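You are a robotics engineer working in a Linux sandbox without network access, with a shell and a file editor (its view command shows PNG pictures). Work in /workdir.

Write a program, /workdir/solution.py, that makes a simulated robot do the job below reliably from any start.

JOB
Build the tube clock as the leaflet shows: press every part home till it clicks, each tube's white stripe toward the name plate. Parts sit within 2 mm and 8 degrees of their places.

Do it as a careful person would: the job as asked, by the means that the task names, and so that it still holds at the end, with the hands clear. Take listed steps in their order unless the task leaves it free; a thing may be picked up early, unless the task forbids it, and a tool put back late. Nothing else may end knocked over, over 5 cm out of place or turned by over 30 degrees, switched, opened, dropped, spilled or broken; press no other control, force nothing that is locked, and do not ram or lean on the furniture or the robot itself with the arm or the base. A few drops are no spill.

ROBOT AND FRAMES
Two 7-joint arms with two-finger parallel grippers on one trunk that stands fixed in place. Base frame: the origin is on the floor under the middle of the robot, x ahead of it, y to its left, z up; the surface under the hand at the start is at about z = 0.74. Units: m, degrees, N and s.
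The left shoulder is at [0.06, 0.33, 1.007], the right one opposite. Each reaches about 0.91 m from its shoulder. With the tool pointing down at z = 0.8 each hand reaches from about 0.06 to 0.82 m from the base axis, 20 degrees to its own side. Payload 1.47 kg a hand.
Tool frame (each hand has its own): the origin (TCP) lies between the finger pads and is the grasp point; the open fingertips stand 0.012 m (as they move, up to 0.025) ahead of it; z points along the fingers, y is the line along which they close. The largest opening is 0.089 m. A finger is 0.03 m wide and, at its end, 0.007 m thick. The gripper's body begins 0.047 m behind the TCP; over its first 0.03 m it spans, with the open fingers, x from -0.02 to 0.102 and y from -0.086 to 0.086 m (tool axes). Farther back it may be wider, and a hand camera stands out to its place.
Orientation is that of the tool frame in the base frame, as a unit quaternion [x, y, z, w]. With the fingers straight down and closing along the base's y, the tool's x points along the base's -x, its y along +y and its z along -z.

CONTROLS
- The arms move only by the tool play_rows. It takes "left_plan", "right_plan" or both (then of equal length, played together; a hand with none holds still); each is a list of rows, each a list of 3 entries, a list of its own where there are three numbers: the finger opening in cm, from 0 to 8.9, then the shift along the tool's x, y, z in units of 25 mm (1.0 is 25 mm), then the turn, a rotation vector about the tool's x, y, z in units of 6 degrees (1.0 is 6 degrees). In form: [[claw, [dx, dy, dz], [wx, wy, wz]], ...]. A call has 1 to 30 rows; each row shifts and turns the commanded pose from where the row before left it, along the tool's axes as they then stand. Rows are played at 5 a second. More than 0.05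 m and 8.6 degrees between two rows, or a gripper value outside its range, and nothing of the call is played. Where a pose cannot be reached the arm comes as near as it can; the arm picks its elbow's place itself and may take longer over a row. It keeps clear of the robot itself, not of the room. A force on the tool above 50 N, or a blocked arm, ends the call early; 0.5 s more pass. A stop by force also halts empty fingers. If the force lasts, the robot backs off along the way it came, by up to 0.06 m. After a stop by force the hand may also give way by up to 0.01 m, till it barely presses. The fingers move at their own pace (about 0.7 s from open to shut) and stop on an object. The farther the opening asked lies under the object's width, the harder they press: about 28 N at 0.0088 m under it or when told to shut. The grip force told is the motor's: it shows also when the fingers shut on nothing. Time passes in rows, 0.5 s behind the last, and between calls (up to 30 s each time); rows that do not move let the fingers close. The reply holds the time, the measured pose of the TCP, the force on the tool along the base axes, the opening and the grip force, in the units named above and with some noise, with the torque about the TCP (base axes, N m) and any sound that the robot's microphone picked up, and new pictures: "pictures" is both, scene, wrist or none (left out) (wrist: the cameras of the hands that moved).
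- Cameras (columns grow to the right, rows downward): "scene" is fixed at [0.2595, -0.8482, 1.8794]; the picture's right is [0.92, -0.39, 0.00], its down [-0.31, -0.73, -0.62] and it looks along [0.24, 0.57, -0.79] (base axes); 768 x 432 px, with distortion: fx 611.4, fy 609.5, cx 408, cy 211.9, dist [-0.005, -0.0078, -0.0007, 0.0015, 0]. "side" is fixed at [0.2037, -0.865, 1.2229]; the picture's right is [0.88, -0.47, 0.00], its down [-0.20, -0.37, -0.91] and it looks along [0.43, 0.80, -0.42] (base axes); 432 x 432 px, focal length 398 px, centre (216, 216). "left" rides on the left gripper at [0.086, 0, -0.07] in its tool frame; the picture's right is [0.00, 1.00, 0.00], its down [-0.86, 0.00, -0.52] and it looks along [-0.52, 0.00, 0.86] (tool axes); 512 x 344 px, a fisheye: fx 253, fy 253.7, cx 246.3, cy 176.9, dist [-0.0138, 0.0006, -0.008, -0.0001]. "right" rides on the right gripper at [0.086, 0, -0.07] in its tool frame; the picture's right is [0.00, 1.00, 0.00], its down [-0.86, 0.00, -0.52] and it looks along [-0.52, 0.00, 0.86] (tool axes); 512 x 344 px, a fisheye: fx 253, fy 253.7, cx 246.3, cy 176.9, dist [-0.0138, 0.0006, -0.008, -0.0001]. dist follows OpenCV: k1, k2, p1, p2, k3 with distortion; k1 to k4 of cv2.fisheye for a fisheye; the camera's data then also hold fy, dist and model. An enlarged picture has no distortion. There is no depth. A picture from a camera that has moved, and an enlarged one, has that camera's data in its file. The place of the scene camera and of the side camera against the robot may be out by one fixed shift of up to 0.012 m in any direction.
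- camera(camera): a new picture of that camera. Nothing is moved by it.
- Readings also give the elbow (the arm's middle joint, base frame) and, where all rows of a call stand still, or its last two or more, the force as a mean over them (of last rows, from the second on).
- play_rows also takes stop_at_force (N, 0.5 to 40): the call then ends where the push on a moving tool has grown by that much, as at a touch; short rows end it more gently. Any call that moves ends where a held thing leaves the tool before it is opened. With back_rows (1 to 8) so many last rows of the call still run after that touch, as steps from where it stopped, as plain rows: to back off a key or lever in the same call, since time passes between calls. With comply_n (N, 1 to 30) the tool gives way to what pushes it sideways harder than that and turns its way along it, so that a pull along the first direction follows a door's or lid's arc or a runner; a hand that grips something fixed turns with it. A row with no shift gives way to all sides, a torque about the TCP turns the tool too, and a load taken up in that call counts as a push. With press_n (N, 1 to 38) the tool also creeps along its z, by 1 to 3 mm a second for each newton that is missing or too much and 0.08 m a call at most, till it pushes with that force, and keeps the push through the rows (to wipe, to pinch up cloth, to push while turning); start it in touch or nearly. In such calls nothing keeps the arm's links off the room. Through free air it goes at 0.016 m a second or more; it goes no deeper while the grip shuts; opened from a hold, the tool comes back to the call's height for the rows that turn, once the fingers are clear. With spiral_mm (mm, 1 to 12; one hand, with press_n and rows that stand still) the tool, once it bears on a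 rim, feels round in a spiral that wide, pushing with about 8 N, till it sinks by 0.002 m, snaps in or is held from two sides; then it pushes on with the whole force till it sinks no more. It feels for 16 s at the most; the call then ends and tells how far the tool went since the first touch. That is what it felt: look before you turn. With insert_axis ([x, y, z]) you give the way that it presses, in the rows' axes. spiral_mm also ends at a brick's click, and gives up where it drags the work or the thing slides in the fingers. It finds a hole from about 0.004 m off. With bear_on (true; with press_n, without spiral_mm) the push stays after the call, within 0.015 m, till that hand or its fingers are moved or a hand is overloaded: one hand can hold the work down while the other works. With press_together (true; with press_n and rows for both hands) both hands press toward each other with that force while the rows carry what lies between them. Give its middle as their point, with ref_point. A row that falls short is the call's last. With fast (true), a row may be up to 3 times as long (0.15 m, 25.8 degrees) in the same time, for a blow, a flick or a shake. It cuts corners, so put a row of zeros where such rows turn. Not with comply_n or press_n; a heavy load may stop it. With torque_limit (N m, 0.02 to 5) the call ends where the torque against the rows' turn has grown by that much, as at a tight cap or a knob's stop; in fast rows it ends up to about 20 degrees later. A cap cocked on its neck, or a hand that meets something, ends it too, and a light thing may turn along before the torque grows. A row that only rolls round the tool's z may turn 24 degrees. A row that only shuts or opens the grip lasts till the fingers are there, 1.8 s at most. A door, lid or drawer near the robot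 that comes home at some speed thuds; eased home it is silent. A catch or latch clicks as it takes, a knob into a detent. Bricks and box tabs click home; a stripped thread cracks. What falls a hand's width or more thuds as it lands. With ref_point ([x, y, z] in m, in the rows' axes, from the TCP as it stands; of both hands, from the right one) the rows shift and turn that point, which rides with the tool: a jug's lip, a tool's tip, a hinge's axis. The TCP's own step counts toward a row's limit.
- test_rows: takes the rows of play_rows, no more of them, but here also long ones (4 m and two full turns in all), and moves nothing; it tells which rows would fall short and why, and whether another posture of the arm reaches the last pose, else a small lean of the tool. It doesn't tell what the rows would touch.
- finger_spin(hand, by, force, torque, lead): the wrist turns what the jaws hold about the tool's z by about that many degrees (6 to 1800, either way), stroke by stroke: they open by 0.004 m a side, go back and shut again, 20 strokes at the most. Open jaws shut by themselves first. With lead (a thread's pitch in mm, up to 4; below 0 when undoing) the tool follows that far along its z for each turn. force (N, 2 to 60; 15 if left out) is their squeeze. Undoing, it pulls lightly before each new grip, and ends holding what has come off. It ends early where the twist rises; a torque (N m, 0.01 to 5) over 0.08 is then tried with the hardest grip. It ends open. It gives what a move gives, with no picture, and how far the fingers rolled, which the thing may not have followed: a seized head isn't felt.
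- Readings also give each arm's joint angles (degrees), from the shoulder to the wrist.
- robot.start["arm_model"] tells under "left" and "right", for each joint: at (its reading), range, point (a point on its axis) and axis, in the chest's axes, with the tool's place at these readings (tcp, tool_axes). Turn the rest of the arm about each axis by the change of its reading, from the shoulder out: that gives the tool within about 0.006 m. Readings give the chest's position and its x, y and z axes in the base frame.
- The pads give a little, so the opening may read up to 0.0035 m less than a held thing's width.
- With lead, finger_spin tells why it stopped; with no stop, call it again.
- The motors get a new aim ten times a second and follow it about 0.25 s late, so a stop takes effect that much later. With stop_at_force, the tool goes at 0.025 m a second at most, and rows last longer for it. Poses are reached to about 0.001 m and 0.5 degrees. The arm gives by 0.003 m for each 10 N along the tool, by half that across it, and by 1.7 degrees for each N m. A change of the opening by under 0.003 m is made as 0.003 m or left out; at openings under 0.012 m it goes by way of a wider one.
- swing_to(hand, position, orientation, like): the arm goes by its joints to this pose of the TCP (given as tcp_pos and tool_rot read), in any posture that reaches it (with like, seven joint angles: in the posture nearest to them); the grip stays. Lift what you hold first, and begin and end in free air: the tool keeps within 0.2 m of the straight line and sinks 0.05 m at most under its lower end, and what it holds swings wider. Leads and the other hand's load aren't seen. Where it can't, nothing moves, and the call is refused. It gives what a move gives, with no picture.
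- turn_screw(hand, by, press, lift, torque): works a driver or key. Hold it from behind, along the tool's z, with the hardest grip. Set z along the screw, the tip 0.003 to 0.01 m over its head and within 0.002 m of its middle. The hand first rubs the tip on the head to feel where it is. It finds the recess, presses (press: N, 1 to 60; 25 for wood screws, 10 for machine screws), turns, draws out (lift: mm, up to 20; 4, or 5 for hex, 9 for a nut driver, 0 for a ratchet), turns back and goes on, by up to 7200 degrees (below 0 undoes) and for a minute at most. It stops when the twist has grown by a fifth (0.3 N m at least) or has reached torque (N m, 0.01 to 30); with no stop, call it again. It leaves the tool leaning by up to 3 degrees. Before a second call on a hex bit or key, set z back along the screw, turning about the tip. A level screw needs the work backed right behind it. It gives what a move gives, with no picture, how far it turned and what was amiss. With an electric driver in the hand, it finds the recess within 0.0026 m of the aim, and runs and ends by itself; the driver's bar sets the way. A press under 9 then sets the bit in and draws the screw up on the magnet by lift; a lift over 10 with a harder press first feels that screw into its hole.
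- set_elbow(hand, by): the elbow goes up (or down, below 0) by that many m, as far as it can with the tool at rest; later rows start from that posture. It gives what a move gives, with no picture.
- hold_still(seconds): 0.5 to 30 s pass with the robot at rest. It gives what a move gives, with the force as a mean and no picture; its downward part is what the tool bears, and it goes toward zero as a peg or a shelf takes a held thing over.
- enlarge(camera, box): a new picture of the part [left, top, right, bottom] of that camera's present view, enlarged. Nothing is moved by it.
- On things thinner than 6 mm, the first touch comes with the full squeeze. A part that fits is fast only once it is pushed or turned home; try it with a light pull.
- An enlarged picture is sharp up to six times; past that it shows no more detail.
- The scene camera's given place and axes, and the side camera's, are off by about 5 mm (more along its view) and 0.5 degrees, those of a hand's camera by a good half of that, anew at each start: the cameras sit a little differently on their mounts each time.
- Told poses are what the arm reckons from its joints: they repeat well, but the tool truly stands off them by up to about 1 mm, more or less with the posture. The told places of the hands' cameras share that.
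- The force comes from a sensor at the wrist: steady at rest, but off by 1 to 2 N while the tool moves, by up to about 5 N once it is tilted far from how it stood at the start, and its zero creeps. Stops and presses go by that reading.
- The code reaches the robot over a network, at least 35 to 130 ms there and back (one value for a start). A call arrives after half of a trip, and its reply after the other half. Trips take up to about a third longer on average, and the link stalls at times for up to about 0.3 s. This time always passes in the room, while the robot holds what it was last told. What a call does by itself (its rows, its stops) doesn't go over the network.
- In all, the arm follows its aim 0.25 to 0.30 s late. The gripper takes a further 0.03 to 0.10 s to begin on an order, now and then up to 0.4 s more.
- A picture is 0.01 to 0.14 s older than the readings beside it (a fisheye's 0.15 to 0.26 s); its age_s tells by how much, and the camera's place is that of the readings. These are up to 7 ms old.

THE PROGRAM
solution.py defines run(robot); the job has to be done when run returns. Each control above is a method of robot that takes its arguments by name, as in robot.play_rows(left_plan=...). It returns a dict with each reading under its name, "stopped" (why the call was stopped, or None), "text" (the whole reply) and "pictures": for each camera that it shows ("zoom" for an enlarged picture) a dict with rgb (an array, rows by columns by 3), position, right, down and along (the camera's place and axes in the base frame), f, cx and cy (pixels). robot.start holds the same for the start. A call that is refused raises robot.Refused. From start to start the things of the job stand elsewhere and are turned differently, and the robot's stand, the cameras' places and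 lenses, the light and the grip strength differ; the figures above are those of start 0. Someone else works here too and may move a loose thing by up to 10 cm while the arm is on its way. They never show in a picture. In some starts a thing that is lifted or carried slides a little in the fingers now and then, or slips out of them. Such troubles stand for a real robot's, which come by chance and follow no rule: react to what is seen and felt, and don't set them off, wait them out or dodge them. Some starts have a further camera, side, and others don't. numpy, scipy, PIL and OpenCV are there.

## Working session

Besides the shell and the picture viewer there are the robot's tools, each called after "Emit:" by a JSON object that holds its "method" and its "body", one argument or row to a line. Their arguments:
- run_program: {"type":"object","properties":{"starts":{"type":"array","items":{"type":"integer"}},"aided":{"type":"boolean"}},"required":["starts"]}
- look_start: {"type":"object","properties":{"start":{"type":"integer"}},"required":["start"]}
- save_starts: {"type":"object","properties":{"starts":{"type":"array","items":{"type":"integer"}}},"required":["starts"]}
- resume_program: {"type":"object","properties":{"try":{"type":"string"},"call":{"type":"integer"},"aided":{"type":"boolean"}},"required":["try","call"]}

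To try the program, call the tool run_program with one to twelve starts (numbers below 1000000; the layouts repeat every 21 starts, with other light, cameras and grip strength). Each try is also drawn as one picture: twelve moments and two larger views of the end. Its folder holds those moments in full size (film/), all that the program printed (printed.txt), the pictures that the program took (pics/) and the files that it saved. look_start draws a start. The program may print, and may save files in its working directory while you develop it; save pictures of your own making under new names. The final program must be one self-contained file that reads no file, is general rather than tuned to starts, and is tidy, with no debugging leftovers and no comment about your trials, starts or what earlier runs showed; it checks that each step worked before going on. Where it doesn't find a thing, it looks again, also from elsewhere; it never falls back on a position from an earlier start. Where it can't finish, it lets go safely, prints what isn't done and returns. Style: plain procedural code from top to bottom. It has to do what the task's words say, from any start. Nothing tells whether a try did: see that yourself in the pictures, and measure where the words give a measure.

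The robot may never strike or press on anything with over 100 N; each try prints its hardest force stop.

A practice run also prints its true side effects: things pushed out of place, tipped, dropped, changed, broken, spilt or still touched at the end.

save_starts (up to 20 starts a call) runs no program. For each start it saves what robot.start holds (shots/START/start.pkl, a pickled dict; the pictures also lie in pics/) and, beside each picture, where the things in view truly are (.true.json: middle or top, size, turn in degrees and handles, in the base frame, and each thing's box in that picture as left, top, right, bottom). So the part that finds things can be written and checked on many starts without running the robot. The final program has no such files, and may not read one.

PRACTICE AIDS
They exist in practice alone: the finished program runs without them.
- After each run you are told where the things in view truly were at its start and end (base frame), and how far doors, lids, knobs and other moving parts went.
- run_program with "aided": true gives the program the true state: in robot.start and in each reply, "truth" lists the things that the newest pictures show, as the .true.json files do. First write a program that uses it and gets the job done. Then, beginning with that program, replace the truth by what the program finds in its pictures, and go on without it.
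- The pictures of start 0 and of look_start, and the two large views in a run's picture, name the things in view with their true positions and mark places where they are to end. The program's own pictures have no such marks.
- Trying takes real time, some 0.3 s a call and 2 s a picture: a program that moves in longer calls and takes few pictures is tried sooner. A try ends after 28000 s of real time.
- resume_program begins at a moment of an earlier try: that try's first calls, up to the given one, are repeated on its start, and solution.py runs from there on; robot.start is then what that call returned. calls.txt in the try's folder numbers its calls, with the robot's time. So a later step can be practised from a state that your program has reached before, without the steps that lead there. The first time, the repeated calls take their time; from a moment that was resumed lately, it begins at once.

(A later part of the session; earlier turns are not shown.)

Emit:
{"method": "run_program", "body": {
  "starts": [22,27,31,33,34,35,36,39,40],
  "aided": true
}}

```text
start 22: the program ran to its end; ended at 73 s after 59 calls; force stops 0; side effects: none; picture: runs/010_start22/film.png
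truly, at the start (base frame, m): clock plinth middle [0.589, 0.07, 0.76], turned -90.0 degrees; logic module middle [0.433, 0.082, 0.748], turned -71.0 degrees; timer module middle [0.733, 0.32, 0.748], turned 169.0 degrees; power module middle [0.457, 0.366, 0.75], turned -165.0 degrees; buzzer module middle [0.714, 0.003, 0.749], turned -158.0 degrees; smoked hood middle [0.441, -0.257, 0.753], turned 139.0 degrees; brass knob middle [0.556, -0.101, 0.748], turned 19.0 degrees; brass knob middle [0.693, 0.152, 0.748], turned -120.0 degrees; dot lamp middle [0.59, 0.362, 0.762], turned -50.0 degrees; dot lamp middle [0.716, 0.045, 0.762], turned -144.0 degrees; glow tube middle [0.519, 0.54, 0.771], turned -16.0 degrees; glow tube middle [0.595, 0.458, 0.771], turned -106.0 degrees; glow tube middle [0.513, 0.607, 0.771], turned 57.0 degrees; glow tube middle [0.69, -0.071, 0.771], turned 138.0 degrees; glow tube middle [0.577, -0.255, 0.771], turned 72.0 degrees; glow tube middle [0.456, 0.007, 0.771], turned 159.0 degrees
truly, at the end (base frame, m): clock plinth middle [0.589, 0.07, 0.76], turned -90.0 degrees; logic module middle [0.433, 0.082, 0.748], turned -71.0 degrees; timer module middle [0.733, 0.32, 0.748], turned 169.0 degrees; power module middle [0.457, 0.366, 0.75], turned -165.0 degrees; buzzer module middle [0.714, 0.003, 0.749], turned -158.0 degrees; smoked hood middle [0.441, -0.257, 0.753], turned 139.0 degrees; brass knob middle [0.556, -0.101, 0.748], turned 19.0 degrees; brass knob middle [0.693, 0.152, 0.748], turned -120.0 degrees; dot lamp middle [0.59, 0.362, 0.762], turned -50.0 degrees; dot lamp middle [0.716, 0.045, 0.762], turned -144.0 degrees; glow tube middle [0.519, 0.54, 0.771], turned -16.0 degrees; glow tube middle [0.595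, 0.458, 0.771], turned -106.0 degrees; glow tube middle [0.513, 0.607, 0.771], turned 57.0 degrees; glow tube middle [0.69, -0.071, 0.771], turned 138.0 degrees; glow tube middle [0.577, -0.255, 0.771], turned 72.0 degrees; glow tube middle [0.456, 0.007, 0.771], turned 159.0 degrees

start 27: the program ran to its end; ended at 76 s after 59 calls; force stops 0; side effects: none; picture: runs/010_start27/film.png
truly, at the start (base frame, m): clock plinth middle [0.547, 0.084, 0.76], turned -81.0 degrees; logic module middle [0.714, 0.057, 0.748], turned 57.0 degrees; timer module middle [0.41, 0.168, 0.748], turned -139.0 degrees; power module middle [0.632, 0.551, 0.75], turned 4.0 degrees; buzzer module middle [0.519, 0.315, 0.749], turned -142.0 degrees; smoked hood middle [0.517, -0.201, 0.753], turned -152.0 degrees; brass knob middle [0.708, -0.005, 0.748], turned 97.0 degrees; brass knob middle [0.807, -0.226, 0.748], turned -85.0 degrees; dot lamp middle [0.41, 0.285, 0.762], turned -70.0 degrees; dot lamp middle [0.679, 0.137, 0.762], turned -170.0 degrees; glow tube middle [0.805, 0.329, 0.771], turned -59.0 degrees; glow tube middle [0.629, 0.481, 0.771], turned 1.0 degrees; glow tube middle [0.756, 0.225, 0.771], turned 104.0 degrees; glow tube middle [0.485, -0.095, 0.771], turned -92.0 degrees; glow tube middle [0.763, -0.199, 0.771], turned 44.0 degrees; glow tube middle [0.682, -0.074, 0.771], turned 76.0 degrees
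truly, at the end (base frame, m): clock plinth middle [0.547, 0.084, 0.76], turned -81.0 degrees; logic module middle [0.714, 0.057, 0.748], turned 57.0 degrees; timer module middle [0.41, 0.168, 0.748], turned -139.0 degrees; power module middle [0.632, 0.551, 0.75], turned 4.0 degrees; buzzer module middle [0.519, 0.315, 0.749], turned -142.0 degrees; smoked hood middle [0.517, -0.201, 0.753], turned -152.0 degrees; brass knob middle [0.708, -0.005, 0.748], turned 97.0 degrees; brass knob middle [0.807, -0.226, 0.748], turned -85.0 degrees; dot lamp middle [0.41, 0.285, 0.762], turned -70.0 degrees; dot lamp middle [0.679, 0.137, 0.762], turned -170.0 degrees; glow tube middle [0.805, 0.329, 0.771], turned -59.0 degrees; glow tube middle [0.629, 0.481, 0.771], turned 1.0 degrees; glow tube middle [0.756, 0.225, 0.771], turned 104.0 degrees; glow tube middle [0.485, -0.095, 0.771], turned -92.0 degrees; glow tube middle [0.763, -0.199, 0.771], turned 44.0 degrees; glow tube middle [0.682, -0.074, 0.771], turned 76.0 degrees

start 31: the program ran to its end; ended at 75 s after 59 calls; force stops 0; side effects: none; picture: runs/010_start31/film.png
truly, at the start (base frame, m): clock plinth middle [0.47, -0.061, 0.76], turned -170.0 degrees; logic module middle [0.598, 0.084, 0.748], turned 1.0 degrees; timer module middle [0.738, 0.11, 0.748], turned -50.0 degrees; power module middle [0.451, 0.123, 0.75], turned -110.0 degrees; buzzer module middle [0.614, 0.382, 0.749], turned -139.0 degrees; smoked hood middle [0.438, -0.35, 0.753], turned -84.0 degrees; brass knob middle [0.842, 0.152, 0.748], turned 149.0 degrees; brass knob middle [0.579, -0.182, 0.748], turned -44.0 degrees; dot lamp middle [0.744, 0.181, 0.762], turned 60.0 degrees; dot lamp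 middle [0.515, -0.308, 0.762], turned 38.0 degrees; glow tube middle [0.691, 0.028, 0.771], turned 15.0 degrees; glow tube middle [0.49, 0.327, 0.771], turned -40.0 degrees; glow tube middle [0.618, 0.151, 0.771], turned 76.0 degrees; glow tube middle [0.653, -0.071, 0.771], turned 87.0 degrees; glow tube middle [0.588, -0.396, 0.771], turned -126.0 degrees; glow tube middle [0.52, -0.269, 0.771], turned 26.0 degrees
truly, at the end (base frame, m): clock plinth middle [0.47, -0.061, 0.76], turned -170.0 degrees; logic module middle [0.598, 0.084, 0.748], turned 1.0 degrees; timer module middle [0.738, 0.11, 0.748], turned -50.0 degrees; power module middle [0.451, 0.123, 0.75], turned -110.0 degrees; buzzer module middle [0.614, 0.382, 0.749], turned -139.0 degrees; smoked hood middle [0.438, -0.35, 0.753], turned -84.0 degrees; brass knob middle [0.842, 0.152, 0.748], turned 149.0 degrees; brass knob middle [0.579, -0.182, 0.748], turned -44.0 degrees; dot lamp middle [0.744, 0.181, 0.762], turned 60.0 degrees; dot lamp middle [0.515, -0.308, 0.762], turned 38.0 degrees; glow tube middle [0.691, 0.028, 0.771], turned 15.0 degrees; glow tube middle [0.49, 0.327, 0.771], turned -40.0 degrees; glow tube middle [0.618, 0.151, 0.771], turned 76.0 degrees; glow tube middle [0.653, -0.071, 0.771], turned 87.0 degrees; glow tube middle [0.588, -0.396, 0.771], turned -126.0 degrees; glow tube middle [0.52, -0.269, 0.771], turned 26.0 degrees

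start 33: the program ran to its end; ended at 78 s after 59 calls; force stops 0; side effects: none; picture: runs/010_start33/film.png
truly, at the start (base frame, m): clock plinth middle [0.53, -0.056, 0.76], turned -85.0 degrees; logic module middle [0.739, -0.067, 0.748], turned -45.0 degrees; timer module middle [0.585, 0.328, 0.748], turned -174.0 degrees; power module middle [0.418, 0.126, 0.75], turned -154.0 degrees; buzzer module middle [0.558, 0.279, 0.749], turned 160.0 degrees; smoked hood middle [0.506, -0.411, 0.753], turned 170.0 degrees; brass knob middle [0.56, -0.316, 0.748], turned -178.0 degrees; brass knob middle [0.732, 0.116, 0.748], turned 116.0 degrees; dot lamp middle [0.553, 0.423, 0.762], turned 133.0 degrees; dot lamp middle [0.439, -0.306, 0.762], turned 44.0 degrees; glow tube middle [0.863, 0.34, 0.771], turned -134.0 degrees; glow tube middle [0.509, 0.163, 0.771], turned 77.0 degrees; glow tube middle [0.827, 0.199, 0.771], turned 118.0 degrees; glow tube middle [0.749, -0.393, 0.771], turned -29.0 degrees; glow tube middle [0.674, 0.042, 0.771], turned 75.0 degrees; glow tube middle [0.659, -0.436, 0.771], turned 123.0 degrees
truly, at the end (base frame, m): clock plinth middle [0.53, -0.056, 0.76], turned -85.0 degrees; logic module middle [0.739, -0.067, 0.748], turned -45.0 degrees; timer module middle [0.585, 0.328, 0.748], turned -174.0 degrees; power module middle [0.418, 0.126, 0.75], turned -154.0 degrees; buzzer module middle [0.558, 0.279, 0.749], turned 160.0 degrees; smoked hood middle [0.506, -0.411, 0.753], turned 170.0 degrees; brass knob middle [0.56, -0.316, 0.748], turned -178.0 degrees; brass knob middle [0.732, 0.116, 0.748], turned 116.0 degrees; dot lamp middle [0.553, 0.423, 0.762], turned 133.0 degrees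; dot lamp middle [0.439, -0.306, 0.762], turned 44.0 degrees; glow tube middle [0.863, 0.34, 0.771], turned -134.0 degrees; glow tube middle [0.509, 0.163, 0.771], turned 77.0 degrees; glow tube middle [0.827, 0.199, 0.771], turned 118.0 degrees; glow tube middle [0.749, -0.393, 0.771], turned -29.0 degrees; glow tube middle [0.674, 0.042, 0.771], turned 75.0 degrees; glow tube middle [0.659, -0.436, 0.771], turned 123.0 degrees

start 34: the program ran to its end; ended at 73 s after 59 calls; force stops 0; side effects: none; picture: runs/010_start34/film.png
truly, at the start (base frame, m): clock plinth middle [0.448, 0.057, 0.76], turned -61.0 degrees; logic module middle [0.477, 0.373, 0.748], turned 68.0 degrees; timer module middle [0.511, 0.524, 0.748], turned 7.0 degrees; power module middle [0.746, 0.419, 0.75], turned -27.0 degrees; buzzer module middle [0.732, 0.142, 0.749], turned -10.0 degrees; smoked hood middle [0.583, -0.205, 0.753], turned -79.0 degrees; brass knob middle [0.751, -0.259, 0.748], turned -160.0 degrees; brass knob middle [0.455, 0.238, 0.748], turned 168.0 degrees; dot lamp middle [0.747, 0.184, 0.762], turned -128.0 degrees; dot lamp middle [0.462, -0.266, 0.762], turned 106.0 degrees; glow tube middle [0.633, 0.193, 0.771], turned -82.0 degrees; glow tube middle [0.638, 0.498, 0.771], turned -72.0 degrees; glow tube middle [0.684, 0.162, 0.771], turned 36.0 degrees; glow tube middle [0.76, -0.051, 0.771], turned -34.0 degrees; glow tube middle [0.592, 0.186, 0.771], turned -4.0 degrees; glow tube middle [0.516, -0.118, 0.771], turned 59.0 degrees
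truly, at the end (base frame, m): clock plinth middle [0.448, 0.057, 0.76], turned -61.0 degrees; logic module middle [0.477, 0.373, 0.748], turned 68.0 degrees; timer module middle [0.511, 0.524, 0.748], turned 7.0 degrees; power module middle [0.746, 0.419, 0.75], turned -27.0 degrees; buzzer module middle [0.732, 0.142, 0.749], turned -10.0 degrees; smoked hood middle [0.583, -0.205, 0.753], turned -79.0 degrees; brass knob middle [0.751, -0.259, 0.748], turned -160.0 degrees; brass knob middle [0.455, 0.238, 0.748], turned 168.0 degrees; dot lamp middle [0.747, 0.184, 0.762], turned -128.0 degrees; dot lamp middle [0.462, -0.266, 0.762], turned 106.0 degrees; glow tube middle [0.633, 0.193, 0.771], turned -82.0 degrees; glow tube middle [0.638, 0.498, 0.771], turned -72.0 degrees; glow tube middle [0.684, 0.162, 0.771], turned 36.0 degrees; glow tube middle [0.76, -0.051, 0.771], turned -34.0 degrees; glow tube middle [0.592, 0.186, 0.771], turned -4.0 degrees; glow tube middle [0.516, -0.118, 0.771], turned 59.0 degrees

start 35: the program ran to its end; ended at 75 s after 59 calls; force stops 0; side effects: none; picture: runs/010_start35/film.png
truly, at the start (base frame, m): clock plinth middle [0.458, -0.03, 0.76], turned 177.0 degrees; logic module middle [0.566, 0.361, 0.748], turned 164.0 degrees; timer module middle [0.804, 0.257, 0.748], turned -97.0 degrees; power module middle [0.531, 0.118, 0.75], turned -168.0 degrees; buzzer module middle [0.571, 0.275, 0.749], turned 174.0 degrees; smoked hood middle [0.553, -0.253, 0.753], turned -92.0 degrees; brass knob middle [0.644, 0.034, 0.748], turned 5.0 degrees; brass knob middle [0.465, -0.347, 0.748], turned 131.0 degrees; dot lamp middle [0.621, 0.388, 0.762], turned -50.0 degrees; dot lamp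 middle [0.775, -0.099, 0.762], turned -135.0 degrees; glow tube middle [0.67, 0.367, 0.771], turned 31.0 degrees; glow tube middle [0.741, 0.166, 0.771], turned 148.0 degrees; glow tube middle [0.618, 0.076, 0.771], turned -80.0 degrees; glow tube middle [0.727, -0.411, 0.771], turned -19.0 degrees; glow tube middle [0.553, -0.409, 0.771], turned 98.0 degrees; glow tube middle [0.385, -0.192, 0.771], turned -13.0 degrees
truly, at the end (base frame, m): clock plinth middle [0.458, -0.03, 0.76], turned 177.0 degrees; logic module middle [0.566, 0.361, 0.748], turned 164.0 degrees; timer module middle [0.804, 0.257, 0.748], turned -97.0 degrees; power module middle [0.531, 0.118, 0.75], turned -168.0 degrees; buzzer module middle [0.571, 0.275, 0.749], turned 174.0 degrees; smoked hood middle [0.553, -0.253, 0.753], turned -92.0 degrees; brass knob middle [0.644, 0.034, 0.748], turned 5.0 degrees; brass knob middle [0.465, -0.347, 0.748], turned 131.0 degrees; dot lamp middle [0.621, 0.388, 0.762], turned -50.0 degrees; dot lamp middle [0.775, -0.099, 0.762], turned -135.0 degrees; glow tube middle [0.67, 0.367, 0.771], turned 31.0 degrees; glow tube middle [0.741, 0.166, 0.771], turned 148.0 degrees; glow tube middle [0.618, 0.076, 0.771], turned -80.0 degrees; glow tube middle [0.727, -0.411, 0.771], turned -19.0 degrees; glow tube middle [0.553, -0.409, 0.771], turned 98.0 degrees; glow tube middle [0.385, -0.192, 0.771], turned -13.0 degrees

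start 36: the program ran to its end; ended at 77 s after 59 calls; force stops 0; side effects: none; picture: runs/010_start36/film.png
truly, at the start (base frame, m): clock plinth middle [0.455, -0.088, 0.76], turned -178.0 degrees; logic module middle [0.72, -0.033, 0.748], turned 10.0 degrees; timer module middle [0.517, 0.024, 0.748], turned -36.0 degrees; power module middle [0.448, 0.121, 0.75], turned -178.0 degrees; buzzer module middle [0.763, 0.331, 0.749], turned 131.0 degrees; smoked hood middle [0.442, -0.348, 0.753], turned -36.0 degrees; brass knob middle [0.835, -0.317, 0.748], turned 32.0 degrees; brass knob middle [0.652, -0.075, 0.748], turned -2.0 degrees; dot lamp middle [0.686, 0.222, 0.745], turned 78.0 degrees; dot lamp middle [0.724, -0.279, 0.762], turned 163.0 degrees; glow tube middle [0.465, 0.274, 0.771], turned -163.0 degrees; glow tube middle [0.509, 0.411, 0.771], turned -34.0 degrees; glow tube middle [0.694, 0.069, 0.771], turned 140.0 degrees; glow tube middle [0.809, -0.395, 0.771], turned -8.0 degrees; glow tube middle [0.624, -0.212, 0.771], turned -51.0 degrees; glow tube middle [0.543, -0.213, 0.771], turned 170.0 degrees
truly, at the end (base frame, m): clock plinth middle [0.455, -0.088, 0.76], turned -178.0 degrees; logic module middle [0.72, -0.033, 0.748], turned 10.0 degrees; timer module middle [0.517, 0.024, 0.748], turned -36.0 degrees; power module middle [0.448, 0.121, 0.75], turned -178.0 degrees; buzzer module middle [0.763, 0.331, 0.749], turned 131.0 degrees; smoked hood middle [0.442, -0.348, 0.753], turned -36.0 degrees; brass knob middle [0.835, -0.317, 0.748], turned 32.0 degrees; brass knob middle [0.652, -0.075, 0.748], turned -2.0 degrees; dot lamp middle [0.686, 0.222, 0.745], turned 78.0 degrees; dot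 lamp middle [0.724, -0.279, 0.762], turned 163.0 degrees; glow tube middle [0.465, 0.274, 0.771], turned -163.0 degrees; glow tube middle [0.509, 0.411, 0.771], turned -34.0 degrees; glow tube middle [0.694, 0.069, 0.771], turned 140.0 degrees; glow tube middle [0.809, -0.395, 0.771], turned -8.0 degrees; glow tube middle [0.624, -0.212, 0.771], turned -51.0 degrees; glow tube middle [0.543, -0.213, 0.771], turned 170.0 degrees

start 39: the program ran to its end; ended at 79 s after 59 calls; force stops 0; side effects: none; picture: runs/010_start39/film.png
truly, at the start (base frame, m): clock plinth middle [0.513, -0.033, 0.76], turned 74.0 degrees; logic module middle [0.547, 0.351, 0.748], turned 15.0 degrees; timer module middle [0.585, 0.177, 0.748], turned 133.0 degrees; power module middle [0.663, -0.062, 0.75], turned 101.0 degrees; buzzer module middle [0.538, 0.215, 0.749], turned 91.0 degrees; smoked hood middle [0.497, -0.419, 0.753], turned 84.0 degrees; brass knob middle [0.729, 0.315, 0.748], turned -5.0 degrees; brass knob middle [0.62, -0.221, 0.748], turned 153.0 degrees; dot lamp middle [0.767, 0.157, 0.762], turned -63.0 degrees; dot lamp middle [0.67, -0.414, 0.764], turned 14.0 degrees; glow tube middle [0.633, 0.397, 0.771], turned -107.0 degrees; glow tube middle [0.43, 0.202, 0.771], turned 1.0 degrees; glow tube middle [0.639, 0.033, 0.771], turned 69.0 degrees; glow tube middle [0.751, -0.328, 0.771], turned 175.0 degrees; glow tube middle [0.703, 0.024, 0.771], turned 24.0 degrees; glow tube middle [0.716, -0.172, 0.771], turned -40.0 degrees
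truly, at the end (base frame, m): clock plinth middle [0.513, -0.033, 0.76], turned 74.0 degrees; logic module middle [0.547, 0.351, 0.748], turned 15.0 degrees; timer module middle [0.585, 0.177, 0.748], turned 133.0 degrees; power module middle [0.663, -0.062, 0.75], turned 101.0 degrees; buzzer module middle [0.538, 0.215, 0.749], turned 91.0 degrees; smoked hood middle [0.497, -0.419, 0.753], turned 84.0 degrees; brass knob middle [0.729, 0.315, 0.748], turned -5.0 degrees; brass knob middle [0.62, -0.221, 0.748], turned 153.0 degrees; dot lamp middle [0.767, 0.157, 0.762], turned -63.0 degrees; dot lamp middle [0.67, -0.414, 0.764], turned 14.0 degrees; glow tube middle [0.633, 0.397, 0.771], turned -107.0 degrees; glow tube middle [0.43, 0.202, 0.771], turned 1.0 degrees; glow tube middle [0.639, 0.033, 0.771], turned 69.0 degrees; glow tube middle [0.751, -0.328, 0.771], turned 175.0 degrees; glow tube middle [0.703, 0.024, 0.771], turned 24.0 degrees; glow tube middle [0.716, -0.172, 0.771], turned -40.0 degrees

start 40: the program ran to its end; ended at 78 s after 59 calls; force stops 0; side effects: none; picture: runs/010_start40/film.png
truly, at the start (base frame, m): clock plinth middle [0.562, -0.102, 0.76], turned 85.0 degrees; logic module middle [0.769, 0.232, 0.748], turned -67.0 degrees; timer module middle [0.447, 0.231, 0.748], turned -155.0 degrees; power module middle [0.444, 0.09, 0.75], turned -110.0 degrees; buzzer module middle [0.603, 0.209, 0.749], turned -129.0 degrees; smoked hood middle [0.743, -0.224, 0.753], turned -86.0 degrees; brass knob middle [0.424, -0.229, 0.748], turned 145.0 degrees; brass knob middle [0.788, -0.345, 0.748], turned 128.0 degrees; dot lamp middle [0.743, 0.055, 0.762], turned 101.0 degrees; dot lamp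 middle [0.512, -0.321, 0.762], turned -40.0 degrees; glow tube middle [0.606, 0.259, 0.771], turned -120.0 degrees; glow tube middle [0.662, -0.147, 0.771], turned 75.0 degrees; glow tube middle [0.705, 0.034, 0.771], turned 127.0 degrees; glow tube middle [0.493, -0.484, 0.771], turned -100.0 degrees; glow tube middle [0.493, -0.272, 0.771], turned -112.0 degrees; glow tube middle [0.901, -0.343, 0.771], turned 31.0 degrees
truly, at the end (base frame, m): clock plinth middle [0.562, -0.102, 0.76], turned 85.0 degrees; logic module middle [0.769, 0.232, 0.748], turned -67.0 degrees; timer module middle [0.447, 0.231, 0.748], turned -155.0 degrees; power module middle [0.444, 0.09, 0.75], turned -110.0 degrees; buzzer module middle [0.603, 0.209, 0.749], turned -129.0 degrees; smoked hood middle [0.743, -0.224, 0.753], turned -86.0 degrees; brass knob middle [0.424, -0.229, 0.748], turned 145.0 degrees; brass knob middle [0.788, -0.345, 0.748], turned 128.0 degrees; dot lamp middle [0.743, 0.055, 0.762], turned 101.0 degrees; dot lamp middle [0.512, -0.321, 0.762], turned -40.0 degrees; glow tube middle [0.606, 0.259, 0.771], turned -120.0 degrees; glow tube middle [0.662, -0.147, 0.771], turned 75.0 degrees; glow tube middle [0.705, 0.034, 0.771], turned 127.0 degrees; glow tube middle [0.493, -0.484, 0.771], turned -100.0 degrees; glow tube middle [0.493, -0.272, 0.771], turned -112.0 degrees; glow tube middle [0.901, -0.343, 0.771], turned 31.0 degrees
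```

```bash
cd /workdir; ls; ls dev runs runs/010_start22; cat dev/lib0.py; cat dev/kin.py
```

```text
dev
pics
runs
shots
solution.py
start0
v
dev:
e0.pkl
kin.py
lib0.py
meas.py
mont.py

runs:
002_start0
003_start0
004_start0
005_start15
005_start18
006_start15
006_start18
006_start39
007_start0
008_start0
009_start0
010_start22
010_start27
010_start31
010_start33
010_start34
010_start35
010_start36
010_start39
010_start40

runs/010_start22:
cal_left_0.pkl
cal_left_1.pkl
cal_left_2.pkl
cal_right_0.pkl
cal_right_1.pkl
cal_right_2.pkl
calls.txt
film
film.png
hov_left_0.pkl
hov_left_1.pkl
hov_left_2.pkl
hov_left_3.pkl
hov_left_4.pkl
hov_left_5.pkl
hov_right_0.pkl
hov_right_1.pkl
hov_right_2.pkl
hov_right_3.pkl
pics
printed.txt
solution.py
start.pkl
sv_left_0.pkl
sv_left_1.pkl
sv_left_2.pkl
sv_left_3.pkl
sv_right_0.pkl
sv_right_1.pkl
sv_right_2.pkl
sv_right_3.pkl
svz_left_0.pkl
svz_left_1.pkl
svz_left_2.pkl
svz_left_3.pkl
svz_right_0.pkl
svz_right_1.pkl
svz_right_2.pkl
svz_right_3.pkl
truth.pkl
import numpy as np, cv2, pickle, os, time
from scipy.spatial.transform import Rotation as Rot
S={}
def note(r):
    for h in ('left','right'):
        if h+'_tcp_pos' in r:
            S[h]=dict(p=np.array(r[h+'_tcp_pos']),R=Rot.from_quat(r[h+'_tool_rot']).as_matrix(),gap=r[h+'_finger_gap'],q=r.get(h+'_joint angles'),f=np.array(r[h+'_ft_force']),claw=S.get(h,{}).get('claw',8.9))
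    return r
def down(yaw,pitch=0):
    R=np.array([[-1,0,0],[0,1,0],[0,0,-1.]])
    return Rot.from_euler('z',yaw,degrees=True).as_matrix()@Rot.from_euler('y',-pitch,degrees=True).as_matrix()@R
def rows_to(p0,R0,p1,R1,claw,step=0.04,ang=8):
    rv=Rot.from_matrix(R0.T@R1).as_rotvec()
    n=max(1,int(np.ceil(np.linalg.norm(p1-p0)/step)),int(np.ceil(np.degrees(np.linalg.norm(rv))/ang)))
    rows=[];R=R0
    for i in range(n):
        rows.append([claw,list(map(float,R.T@(p1-p0)/n/0.025)),list(map(float,np.degrees(rv)/n/6))])
        R=R@Rot.from_rotvec(rv/n).as_matrix()
    return rows
def goto(robot,h,p,R=None,claw=None,step=0.04,**kw):
    s=S[h]
    if R is None: R=s['R']
    if claw is None: claw=s['claw']
    s['claw']=claw
    rows=rows_to(s['p'],s['R'],np.array(p,float),R,claw,step)
    for i in range(0,len(rows),30):
        r=note(robot.play_rows(**{h+'_plan':rows[i:i+30]},**kw))
    return r
def project(pic,P):
    d=np.asarray(P,float)-pic['position']
    x,y,z=d@pic['right'],d@pic['down'],d@pic['along']
    if pic.get('model')=='fisheye':
        r=np.hypot(x,y); th=np.arctan2(r,z); k=pic['dist']
        td=th*(1+k[0]*th**2+k[1]*th**4+k[2]*th**6+k[3]*th**8)
        s=td/np.maximum(r,1e-9)
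        return np.stack([pic['cx']+pic['f']*x*s,pic['cy']+pic['fy']*y*s],-1)
    return np.stack([pic['cx']+pic['f']*x/z,pic['cy']+pic.get('fy',pic['f'])*y/z],-1)
def zoom_at(robot,h,pic,P,half):
    u,v=project(pic,P)
    box=[max(0,u-half),max(0,v-half),min(512,u+half),min(344,v+half)]
    return robot.enlarge(camera=h,box=[int(b) for b in box])['pictures']['zoom']
def turn(axis,deg):
    return Rot.from_rotvec(np.radians(deg)*np.asarray(axis,float)).as_matrix()
def arm_chain(m,q):
    R=np.eye(3);t=np.zeros(3);pts=[];axs=[]
    for p,a,d in zip(m['point'],m['axis'],np.radians(np.asarray(q)-m['at'])):
        pts.append(R@p+t);axs.append(R@a)
        r=cv2.Rodrigues(a*d)[0]
        t=t+R@(p-r@p);R=R@r
    return R@m['tcp']+t+m['chest'],R@m['tool'],np.array(pts)+m['chest'],np.array(axs)
def load_arm(start,h):
    m=start['arm_model'][h]
    ax=np.array(m['axis']);ax/=np.linalg.norm(ax,axis=1)[:,None]
    return dict(at=np.array(m['at']),range=np.array(m['range']),point=np.array(m['point']),axis=ax,tcp=np.array(m['tcp']),
                tool=Rot.from_matrix(np.array(m['tool_axes']).T).as_matrix(),chest=np.array(start['chest position']))
def ik1(m,p,R,seed,margin=8,iters=60):
    q=np.array(seed,float);lo,hi=m['range'][:,0]+margin,m['range'][:,1]-margin
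    w=np.array([1,1,.35,1,.6,1,1.])
    q=np.clip(q,lo,hi)
    for i in range(iters):
        tp,tR,pts,axs=arm_chain(m,q)
        e=np.r_[p-tp,0.25*cv2.Rodrigues(R@tR.T)[0].ravel()]
        if np.linalg.norm(e)<2e-4: return q
        J=np.vstack([np.cross(axs,tp-pts).T,0.25*axs.T])*w
        for k in range(2):
            dq=np.degrees(J.T@np.linalg.solve(J@J.T+2e-4*np.eye(6),e))*w
            out=((q<=lo)&(dq<0))|((q>=hi)&(dq>0))
            if not out.any(): break
            J[:,out]=0
        q=np.clip(q+dq*min(1,20/max(1e-9,np.abs(dq).max())),lo,hi)
    return None
def ik(m,p,R,margin=8):
    p=np.asarray(p,float)
    sh=m['point'][0]+m['chest']; d=p-0.25*R[:,2]-sh
    az=np.degrees(np.arctan2(d[1],d[0]))
    q=np.array([az*m['axis'][0][2],20,0,90,0,70,0.])
    _,R0,_,axs=arm_chain(m,q)
    roll=np.degrees(np.arctan2(np.cross(R0[:,0],R[:,0])@axs[6],R0[:,0]@R[:,0]))
    q[6]=roll
    return ik1(m,p,R,q,margin)
ARM={}
CAM=np.array([0.086,0,-0.07])
def setup(robot):
    note(robot.start)
    for h in ('left','right'): ARM[h]=load_arm(robot.start,h)
def swing(robot,h,p,R):
    q=ik(ARM[h],p,R)
    if q is None: print('no ik',p); return None
    try:
        r=note(robot.swing_to(hand=h,position=list(map(float,p)),orientation=list(map(float,Rot.from_matrix(R).as_quat())),like=list(map(float,q))))
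    except robot.Refused as e:
        print('refused',e); return None
    return r
def zbox(pic,P,half):
    u,v=project(pic,P)
    return [int(b) for b in [max(0,u-half),max(0,v-half),min(512,u+half),min(344,v+half)]]
def save(name,z):
    cv2.imwrite(name+'.png',z['rgb'][...,::-1]); pickle.dump(z,open(name+'.pkl','wb'))
def still(robot,h,claw,n=1,**kw):
    S[h]['claw']=claw
    return note(robot.play_rows(**{h+'_plan':[[claw,[0,0,0],[0,0,0]]]*n},**kw))
def peek(robot,h,P,half,name,pic=None):
    pic=pic or robot.camera(camera=h)['pictures'][h]
    save(name,robot.enlarge(camera=h,box=zbox(pic,P,half))['pictures']['zoom'])
RC=np.array([[0,1,0],[-0.857,0,-0.515],[-0.515,0,0.857]])
def nominal(robot,h):
    R=S[h]['R']
    return dict(robot.start['pictures'][h],position=S[h]['p']+R@CAM,right=R@RC[0],down=R@RC[1],along=R@RC[2])
```

```bash
cd /workdir; cat dev/meas.py; cat dev/mont.py; sed -n '/^def run/,$p' solution.py; cat shots/0/pics/*scene*.true.json | head -c 5000
```

```text
import sys; exec(open('/workdir/dev/lib0.py').read()); exec(open('/workdir/dev/kin.py').read())
from scipy.optimize import least_squares
from scipy.ndimage import map_coordinates, gaussian_filter
def ortho(pic,O,R,hx,hy,res):
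    xs=np.arange(-hx,hx,res)+res/2; ys=np.arange(hy,-hy,-res)-res/2
    X,Y=np.meshgrid(xs,ys)
    P=np.asarray(O)+X[...,None]*R[:,0]+Y[...,None]*R[:,1]
    uv=project(pic,P).astype(np.float32)
    return cv2.remap(pic['rgb'],uv[...,0],uv[...,1],cv2.INTER_CUBIC)
def grid(im,hx,hy,res,step=0.01):
    im=im.copy()
    for x in np.arange(-int(hx/step),int(hx/step)+1)*step:
        u=int(round((x+hx)/res-.5)); im[::3,min(u,im.shape[1]-1)]=(0,255,255); cv2.putText(im,'%d'%round(x*1000),(u+1,10),0,0.35,(255,255,0))
    for y in np.arange(-int(hy/step),int(hy/step)+1)*step:
        v=int(round((hy-y)/res-.5)); im[min(v,im.shape[0]-1),::3]=(0,255,255); cv2.putText(im,'%d'%round(y*1000),(0,v-1),0,0.35,(255,255,0))
    return im
def L(f): return pickle.load(open(f,'rb'))
def circle(c,r,n,sign=1):
    a=np.arange(n)*2*np.pi/n+0.1
    o=np.stack([np.cos(a),np.sin(a),0*a],1)
    return np.asarray(c)+r*o,np.stack([-np.sin(a),np.cos(a),0*a],1),o*sign
def rect(c,hx,hy,n=6,m=3,sign=1,frac=0.8):
    P=[];T=[];O=[]
    for s in (-1,1):
        for t in np.linspace(-frac,frac,n): P.append([t*hx,s*hy,0]);T.append([1,0,0]);O.append([0,s,0])
        for t in np.linspace(-frac,frac,m): P.append([s*hx,t*hy,0]);T.append([0,1,0]);O.append([s,0,0])
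    return np.asarray(c)+np.array(P),np.array(T,float),np.array(O,float)*sign
def cat(l): return [np.concatenate(x) for x in zip(*l)]
def find_edges(img,pic,P,T,O,reach):
    uv=project(pic,P); t=project(pic,P+1e-4*T)-uv; o=project(pic,P+1e-4*O)-uv
    t/=np.linalg.norm(t,axis=1)[:,None]; n=np.stack([t[:,1],-t[:,0]],1); n*=np.sign((n*o).sum(1))[:,None]
    s=np.arange(-reach-1,reach+1.01,0.5)
    prof=0
    for k in (-1.5,0,1.5):
        g=uv[:,None]+s[None,:,None]*n[:,None]+k*t[:,None]
        prof=prof+map_coordinates(img,[g[...,1],g[...,0]],order=1,cval=np.nan)
    d=(prof[:,:-2]-prof[:,2:])/3
    ok=np.isfinite(d).all(1); d=np.nan_to_num(d)
    i=d[:,1:-1].argmax(1)+1; r=np.arange(len(d))
    a,b,c=d[r,i-1],d[r,i],d[r,i+1]
    ok&=(b>=a)&(b>=c)
    off=s[1:-1][i]+0.25*(a-c)/np.minimum(a-2*b+c,-1e-6)
    return uv+off[:,None]*n,n,b*ok
RC=np.array([[0,1,0],[-0.857,0,-0.515],[-0.515,0,0.857]])
def fixcam(pic,e):
    R=np.array([pic['right'],pic['down'],pic['along']]).T
    R2=R@cv2.Rodrigues(np.array(e[3:6]))[0]
    return dict(pic,position=pic['position']+R@e[:3],right=R2[:,0],down=R2[:,1],along=R2[:,2])
def plinth_edges():
    l=[]
    for s in (-1,1):
        for x in (15,71,101): l.append(circle([s*x/1000,-.026,.0315],.012,24))
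        l.append(circle([s*.043,-.026,.0315],.006,16))
    for x,n in ((-54,44),(-10,28),(30,36),(66,20)):
        l.append(rect([x/1000,.018,.0311],n/2000-.00128,.00306)); l.append(rect([x/1000,.036,.0311],n/2000-.00428,.00306))
    return cat(l)
def calib(Z,O,yaw):
    G=[gaussian_filter(z['rgb'].min(2).astype(float),0.7) for z in Z]; M=plinth_edges()
    x=np.zeros(10)
    def world(x):
        R=turn([0,0,1],yaw+x[3]); return M[0]@R.T+O+x[:3]/1000,M[1]@R.T,M[2]@R.T
    for reach in (7,5,3,2,1,0.7,0.5):
        P,T,N=world(x)
        E=[find_edges(g,fixcam(z,x[4:]/1000),P,T,N,max(2,reach/1000*z['f']/0.19)) for g,z in zip(G,Z)]
        if reach>1.5:
            for uv,n,w in E: w[176:]=0
        def res(x):
            P=world(x)[0]
            return np.concatenate([((project(fixcam(z,x[4:]/1000),P[w>6])-uv[w>6])*n[w>6]).sum(1)*190/z['f']/.15 for z,(uv,n,w) in zip(Z,E)]+[x[4:7]/3,x[7:]/5,[x[2]/.05]])
        s=least_squares(res,x,loss='soft_l1',f_scale=reach*2,max_nfev=18); x=s.x
    print(np.median(np.abs(s.fun))*.15,np.round(x,2))
    return x[4:]/1000
def pnp(z,O,yaw,x=None):
    g=gaussian_filter(z['rgb'].min(2).astype(float),0.7); M=plinth_edges()
    x=np.zeros(6)
    def world(x):
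        R=turn([0,0,1],yaw); D=Rot.from_rotvec(np.radians(x[3:])).as_matrix()
        return (M[0]@R.T-[0,0,.03])@D.T+[0,0,.03]+O+x[:3]/1000,M[1]@R.T,M[2]@R.T
    for reach in (7,5,3,2,1,0.7,0.5):
        P,T,N=world(x)
        uv,n,w=find_edges(g,z,P,T,N,max(2,reach/1000*z['f']/0.19))
        if reach>1.5: w[176:]=0
        res=lambda x: np.r_[((project(z,world(x)[0][w>6])-uv[w>6])*n[w>6]).sum(1)*190/z['f']/.15,x[3:]*(reach>1.5)*10]
        s=least_squares(res,x,loss='soft_l1',f_scale=reach*2,max_nfev=18); x=s.x
    return x,np.median(np.abs(s.fun))*.15
import sys,cv2,numpy as np
# usage: mont.py out cols size files...
out,cols,size=sys.argv[1],int(sys.argv[2]),int(sys.argv[3])
ims=[]
for f in sys.argv[4:]:
    im=cv2.imread(f)
    s=size/max(im.shape[:2]); im=cv2.resize(im,None,fx=s,fy=s,interpolation=cv2.INTER_AREA if s<1 else cv2.INTER_CUBIC)
    cv2.putText(im,f.split('/')[-1][:-4],(3,14),0,0.45,(0,255,255),1)
    ims.append(im)
H=max(i.shape[0] for i in ims);W=max(i.shape[1] for i in ims)
rows=(len(ims)+cols-1)//cols
M=np.zeros((rows*H,cols*W,3),np.uint8)
for k,i in enumerate(ims):
    M[k//cols*H:k//cols*H+i.shape[0],k%cols*W:k%cols*W+i.shape[1]]=i
cv2.imwrite(out,M)
def run(robot):
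    setup(robot)
    pickle.dump({k:v for k,v in robot.start.items()},open('start.pkl','wb'))
    truth={}
    def keep(r):
        for t in r.get('truth',[]): truth[(t['name'],tuple(t['centre']))]=t
    keep(robot.start)
    park=lambda h,s: swing(robot,h,[0.28,0.5*s,1.03],radial(h,[0.28,0.5*s],0))
    park('right',-1)
    rng=np.random.default_rng(int(abs(S['left']['p'][0])*1e4))
    for h,s in (('left',1),('right',-1)):
        for k,(x,y) in enumerate(((0.45,0.45),(0.68,0.42),(0.66,0.12),(0.45,0.08))):
            R=turn([0,1,0],-(45 if x<0.5 else 35))@down(180)
            if swing(robot,h,[x,y*s,1.03],R) is None: continue
            r=robot.camera(camera=h); keep(r)
            pickle.dump(r['pictures'][h],open(f'sv_{h}_{k}.pkl','wb'))
            pickle.dump(robot.enlarge(camera=h,box=[96,10,396,250])['pictures']['zoom'],open(f'svz_{h}_{k}.pkl','wb'))
        C=np.array([t for t in truth.values() if t['name']=='clock plinth'][0]['centre'])
        for k,roll in enumerate((60,180,300)):
            if swing(robot,h,C+[0,0,0.14],radial(h,C,0,roll)) is None: continue
            pickle.dump(robot.enlarge(camera=h,box=zbox(nominal(robot,h),C,130))['pictures']['zoom'],open(f'cal_{h}_{k}.pkl','wb'))
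        mine=[t for t in truth.values() if t['centre'][1]*s>0 and t['name']!='clock plinth']
        rng.shuffle(mine); mine.sort(key=lambda t:t['name']=='glow tube')
        for k,t in enumerate(mine[:6] if s>0 else mine[:4]):
            p=np.array(t['centre']); p[2]=0.85
            for lean in (0,10,20,30,40):
                R=radial(h,p,lean,180 if lean else rng.uniform(60,300)); q=p-0.025*R[:,2]
                if ik(ARM[h],q,R) is not None: break
            if swing(robot,h,q,R) is None: continue
            z=robot.enlarge(camera=h,box=zbox(nominal(robot,h),t['centre'],130 if 'hood' in t['name'] else 55))['pictures']['zoom']
            pickle.dump(dict(z,truth=t),open(f'hov_{h}_{k}.pkl','wb'))
        park(h,s)
    pickle.dump(list(truth.values()),open('truth.pkl','wb'))
{"time_s": 0.0, "things": [{"name": "clock plinth", "centre": [0.509, -0.105, 0.76], "size": [0.26, 0.116, 0.041], "yaw": 171.0, "tilt": 0, "foot_top_z": [0.74, 0.781], "box": [319, 219, 443, 286]}, {"name": "logic module", "centre": [0.586, 0.33, 0.748], "size": [0.044, 0.023, 0.016], "yaw": 147.0, "tilt": 0, "foot_top_z": [0.74, 0.756], "box": [349, 116, 357, 125]}, {"name": "timer module", "centre": [0.495, 0.333, 0.748], "size": [0.028, 0.023, 0.016], "yaw": -121.0, "tilt": 0, "foot_top_z": [0.74, 0.756]}, {"name": "power module", "centre": [0.576, 0.217, 0.75], "size": [0.036, 0.023, 0.019], "yaw": 42.0, "tilt": 0, "foot_top_z": [0.74, 0.759], "box": [352, 142, 366, 155]}, {"name": "buzzer module", "centre": [0.646, 0.057, 0.749], "size": [0.02, 0.023, 0.018], "yaw": -125.0, "tilt": 0, "foot_top_z": [0.74, 0.758], "box": [404, 179, 414, 189]}, {"name": "smoked hood", "centre": [0.537, -0.404, 0.753], "size": [0.169, 0.04, 0.026], "yaw": 123.0, "tilt": 0, "foot_top_z": [0.74, 0.766], "box":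 [408, 331, 493, 397]}, {"name": "brass knob", "centre": [0.805, 0.215, 0.748], "size": [0.022, 0.022, 0.015], "yaw": 93.0, "tilt": 0, "foot_top_z": [0.74, 0.755], "box": [436, 120, 445, 131]}, {"name": "brass knob", "centre": [0.577, 0.026, 0.748], "size": [0.022, 0.022, 0.015], "yaw": -66.0, "tilt": 0, "foot_top_z": [0.74, 0.755], "box": [382, 196, 392, 208]}, {"name": "dot lamp", "centre": [0.751, 0.018, 0.762], "size": [0.011, 0.011, 0.043], "yaw": 46.0, "tilt": 0, "foot_top_z": [0.74, 0.783], "box": [453, 172, 457, 185]}, {"name": "dot lamp", "centre": [0.695, -0.495, 0.762], "size": [0.011, 0.011, 0.043], "yaw": 112.0, "tilt": 0, "foot_top_z": [0.74, 0.783], "box": [540, 366, 548, 377]}, {"name": "glow tube", "centre": [0.747, 0.193, 0.771], "size": [0.022, 0.022, 0.062], "yaw": 167.0, "tilt": 0, "foot_top_z": [0.74, 0.801], "box": [420, 121, 429, 140]}, {"name": "glow tube", "centre": [0.6, 0.157, 0.771], "size": [0.022, 0.022, 0.062], "yaw": 21.0, "tilt": 0, "foot_top_z": [0.74, 0.801], "box": [372, 146, 381, 166]}, {"name": "glow tube", "centre": [0.724, -0.157, 0.771], "size": [0.022, 0.022, 0.062], "yaw": 3.0, "tilt": 0, "foot_top_z": [0.74, 0.801], "box": [472, 224, 484, 244]}, {"name": "glow tube", "centre": [0.777, -0.327, 0.771], "size": [0.022, 0.022, 0.062], "yaw": -5.0, "tilt": 0, "foot_top_z": [0.74, 0.801], "box": [531, 276, 544, 296]}, {"name": "glow tube", "centre": [0.748, -0.27, 0.771], "size": [0.022, 0.022, 0.062], "yaw": -137.0, "tilt": 0, "foot_top_z": [0.74, 0.801], "box": [506, 260, 518, 280]}, {"name": "glow tube", "centre": [0.602, -0.228, 0.771], "size": [0.022, 0.022, 0.062], "yaw": 122.0, "tilt": 0, "foot_top_z": [0.74, 0.801], "box": [436, 267, 448, 286]}]}
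```

```bash
cd /workdir; cat > dev/p2p.py <<'E'
import sys,pickle,cv2
for f in sys.argv[1:]:
    z=pickle.load(open(f,'rb')); cv2.imwrite(f[:-4]+'.png',z['rgb'][...,::-1])
E
python dev/p2p.py runs/010_start*/sv*.pkl runs/010_start*/cal*.pkl runs/010_start*/hov*.pkl
python dev/mont.py v/a.png 3 512 runs/010_start22/sv_*.png; python dev/mont.py v/b.png 4 400 runs/010_start22/svz_*.png; sed -n '/^def radial/,/^def run/p' solution.py
```

```text
def radial(h,p,lean,roll=180):
    sh=np.array([0.06,0.33 if h=='left' else -0.33]); d=np.array(p[:2])-sh
    az=np.degrees(np.arctan2(d[1],d[0]))
    return turn([0,0,1],az)@turn([0,1,0],-lean)@down(roll)
def run(robot):
```

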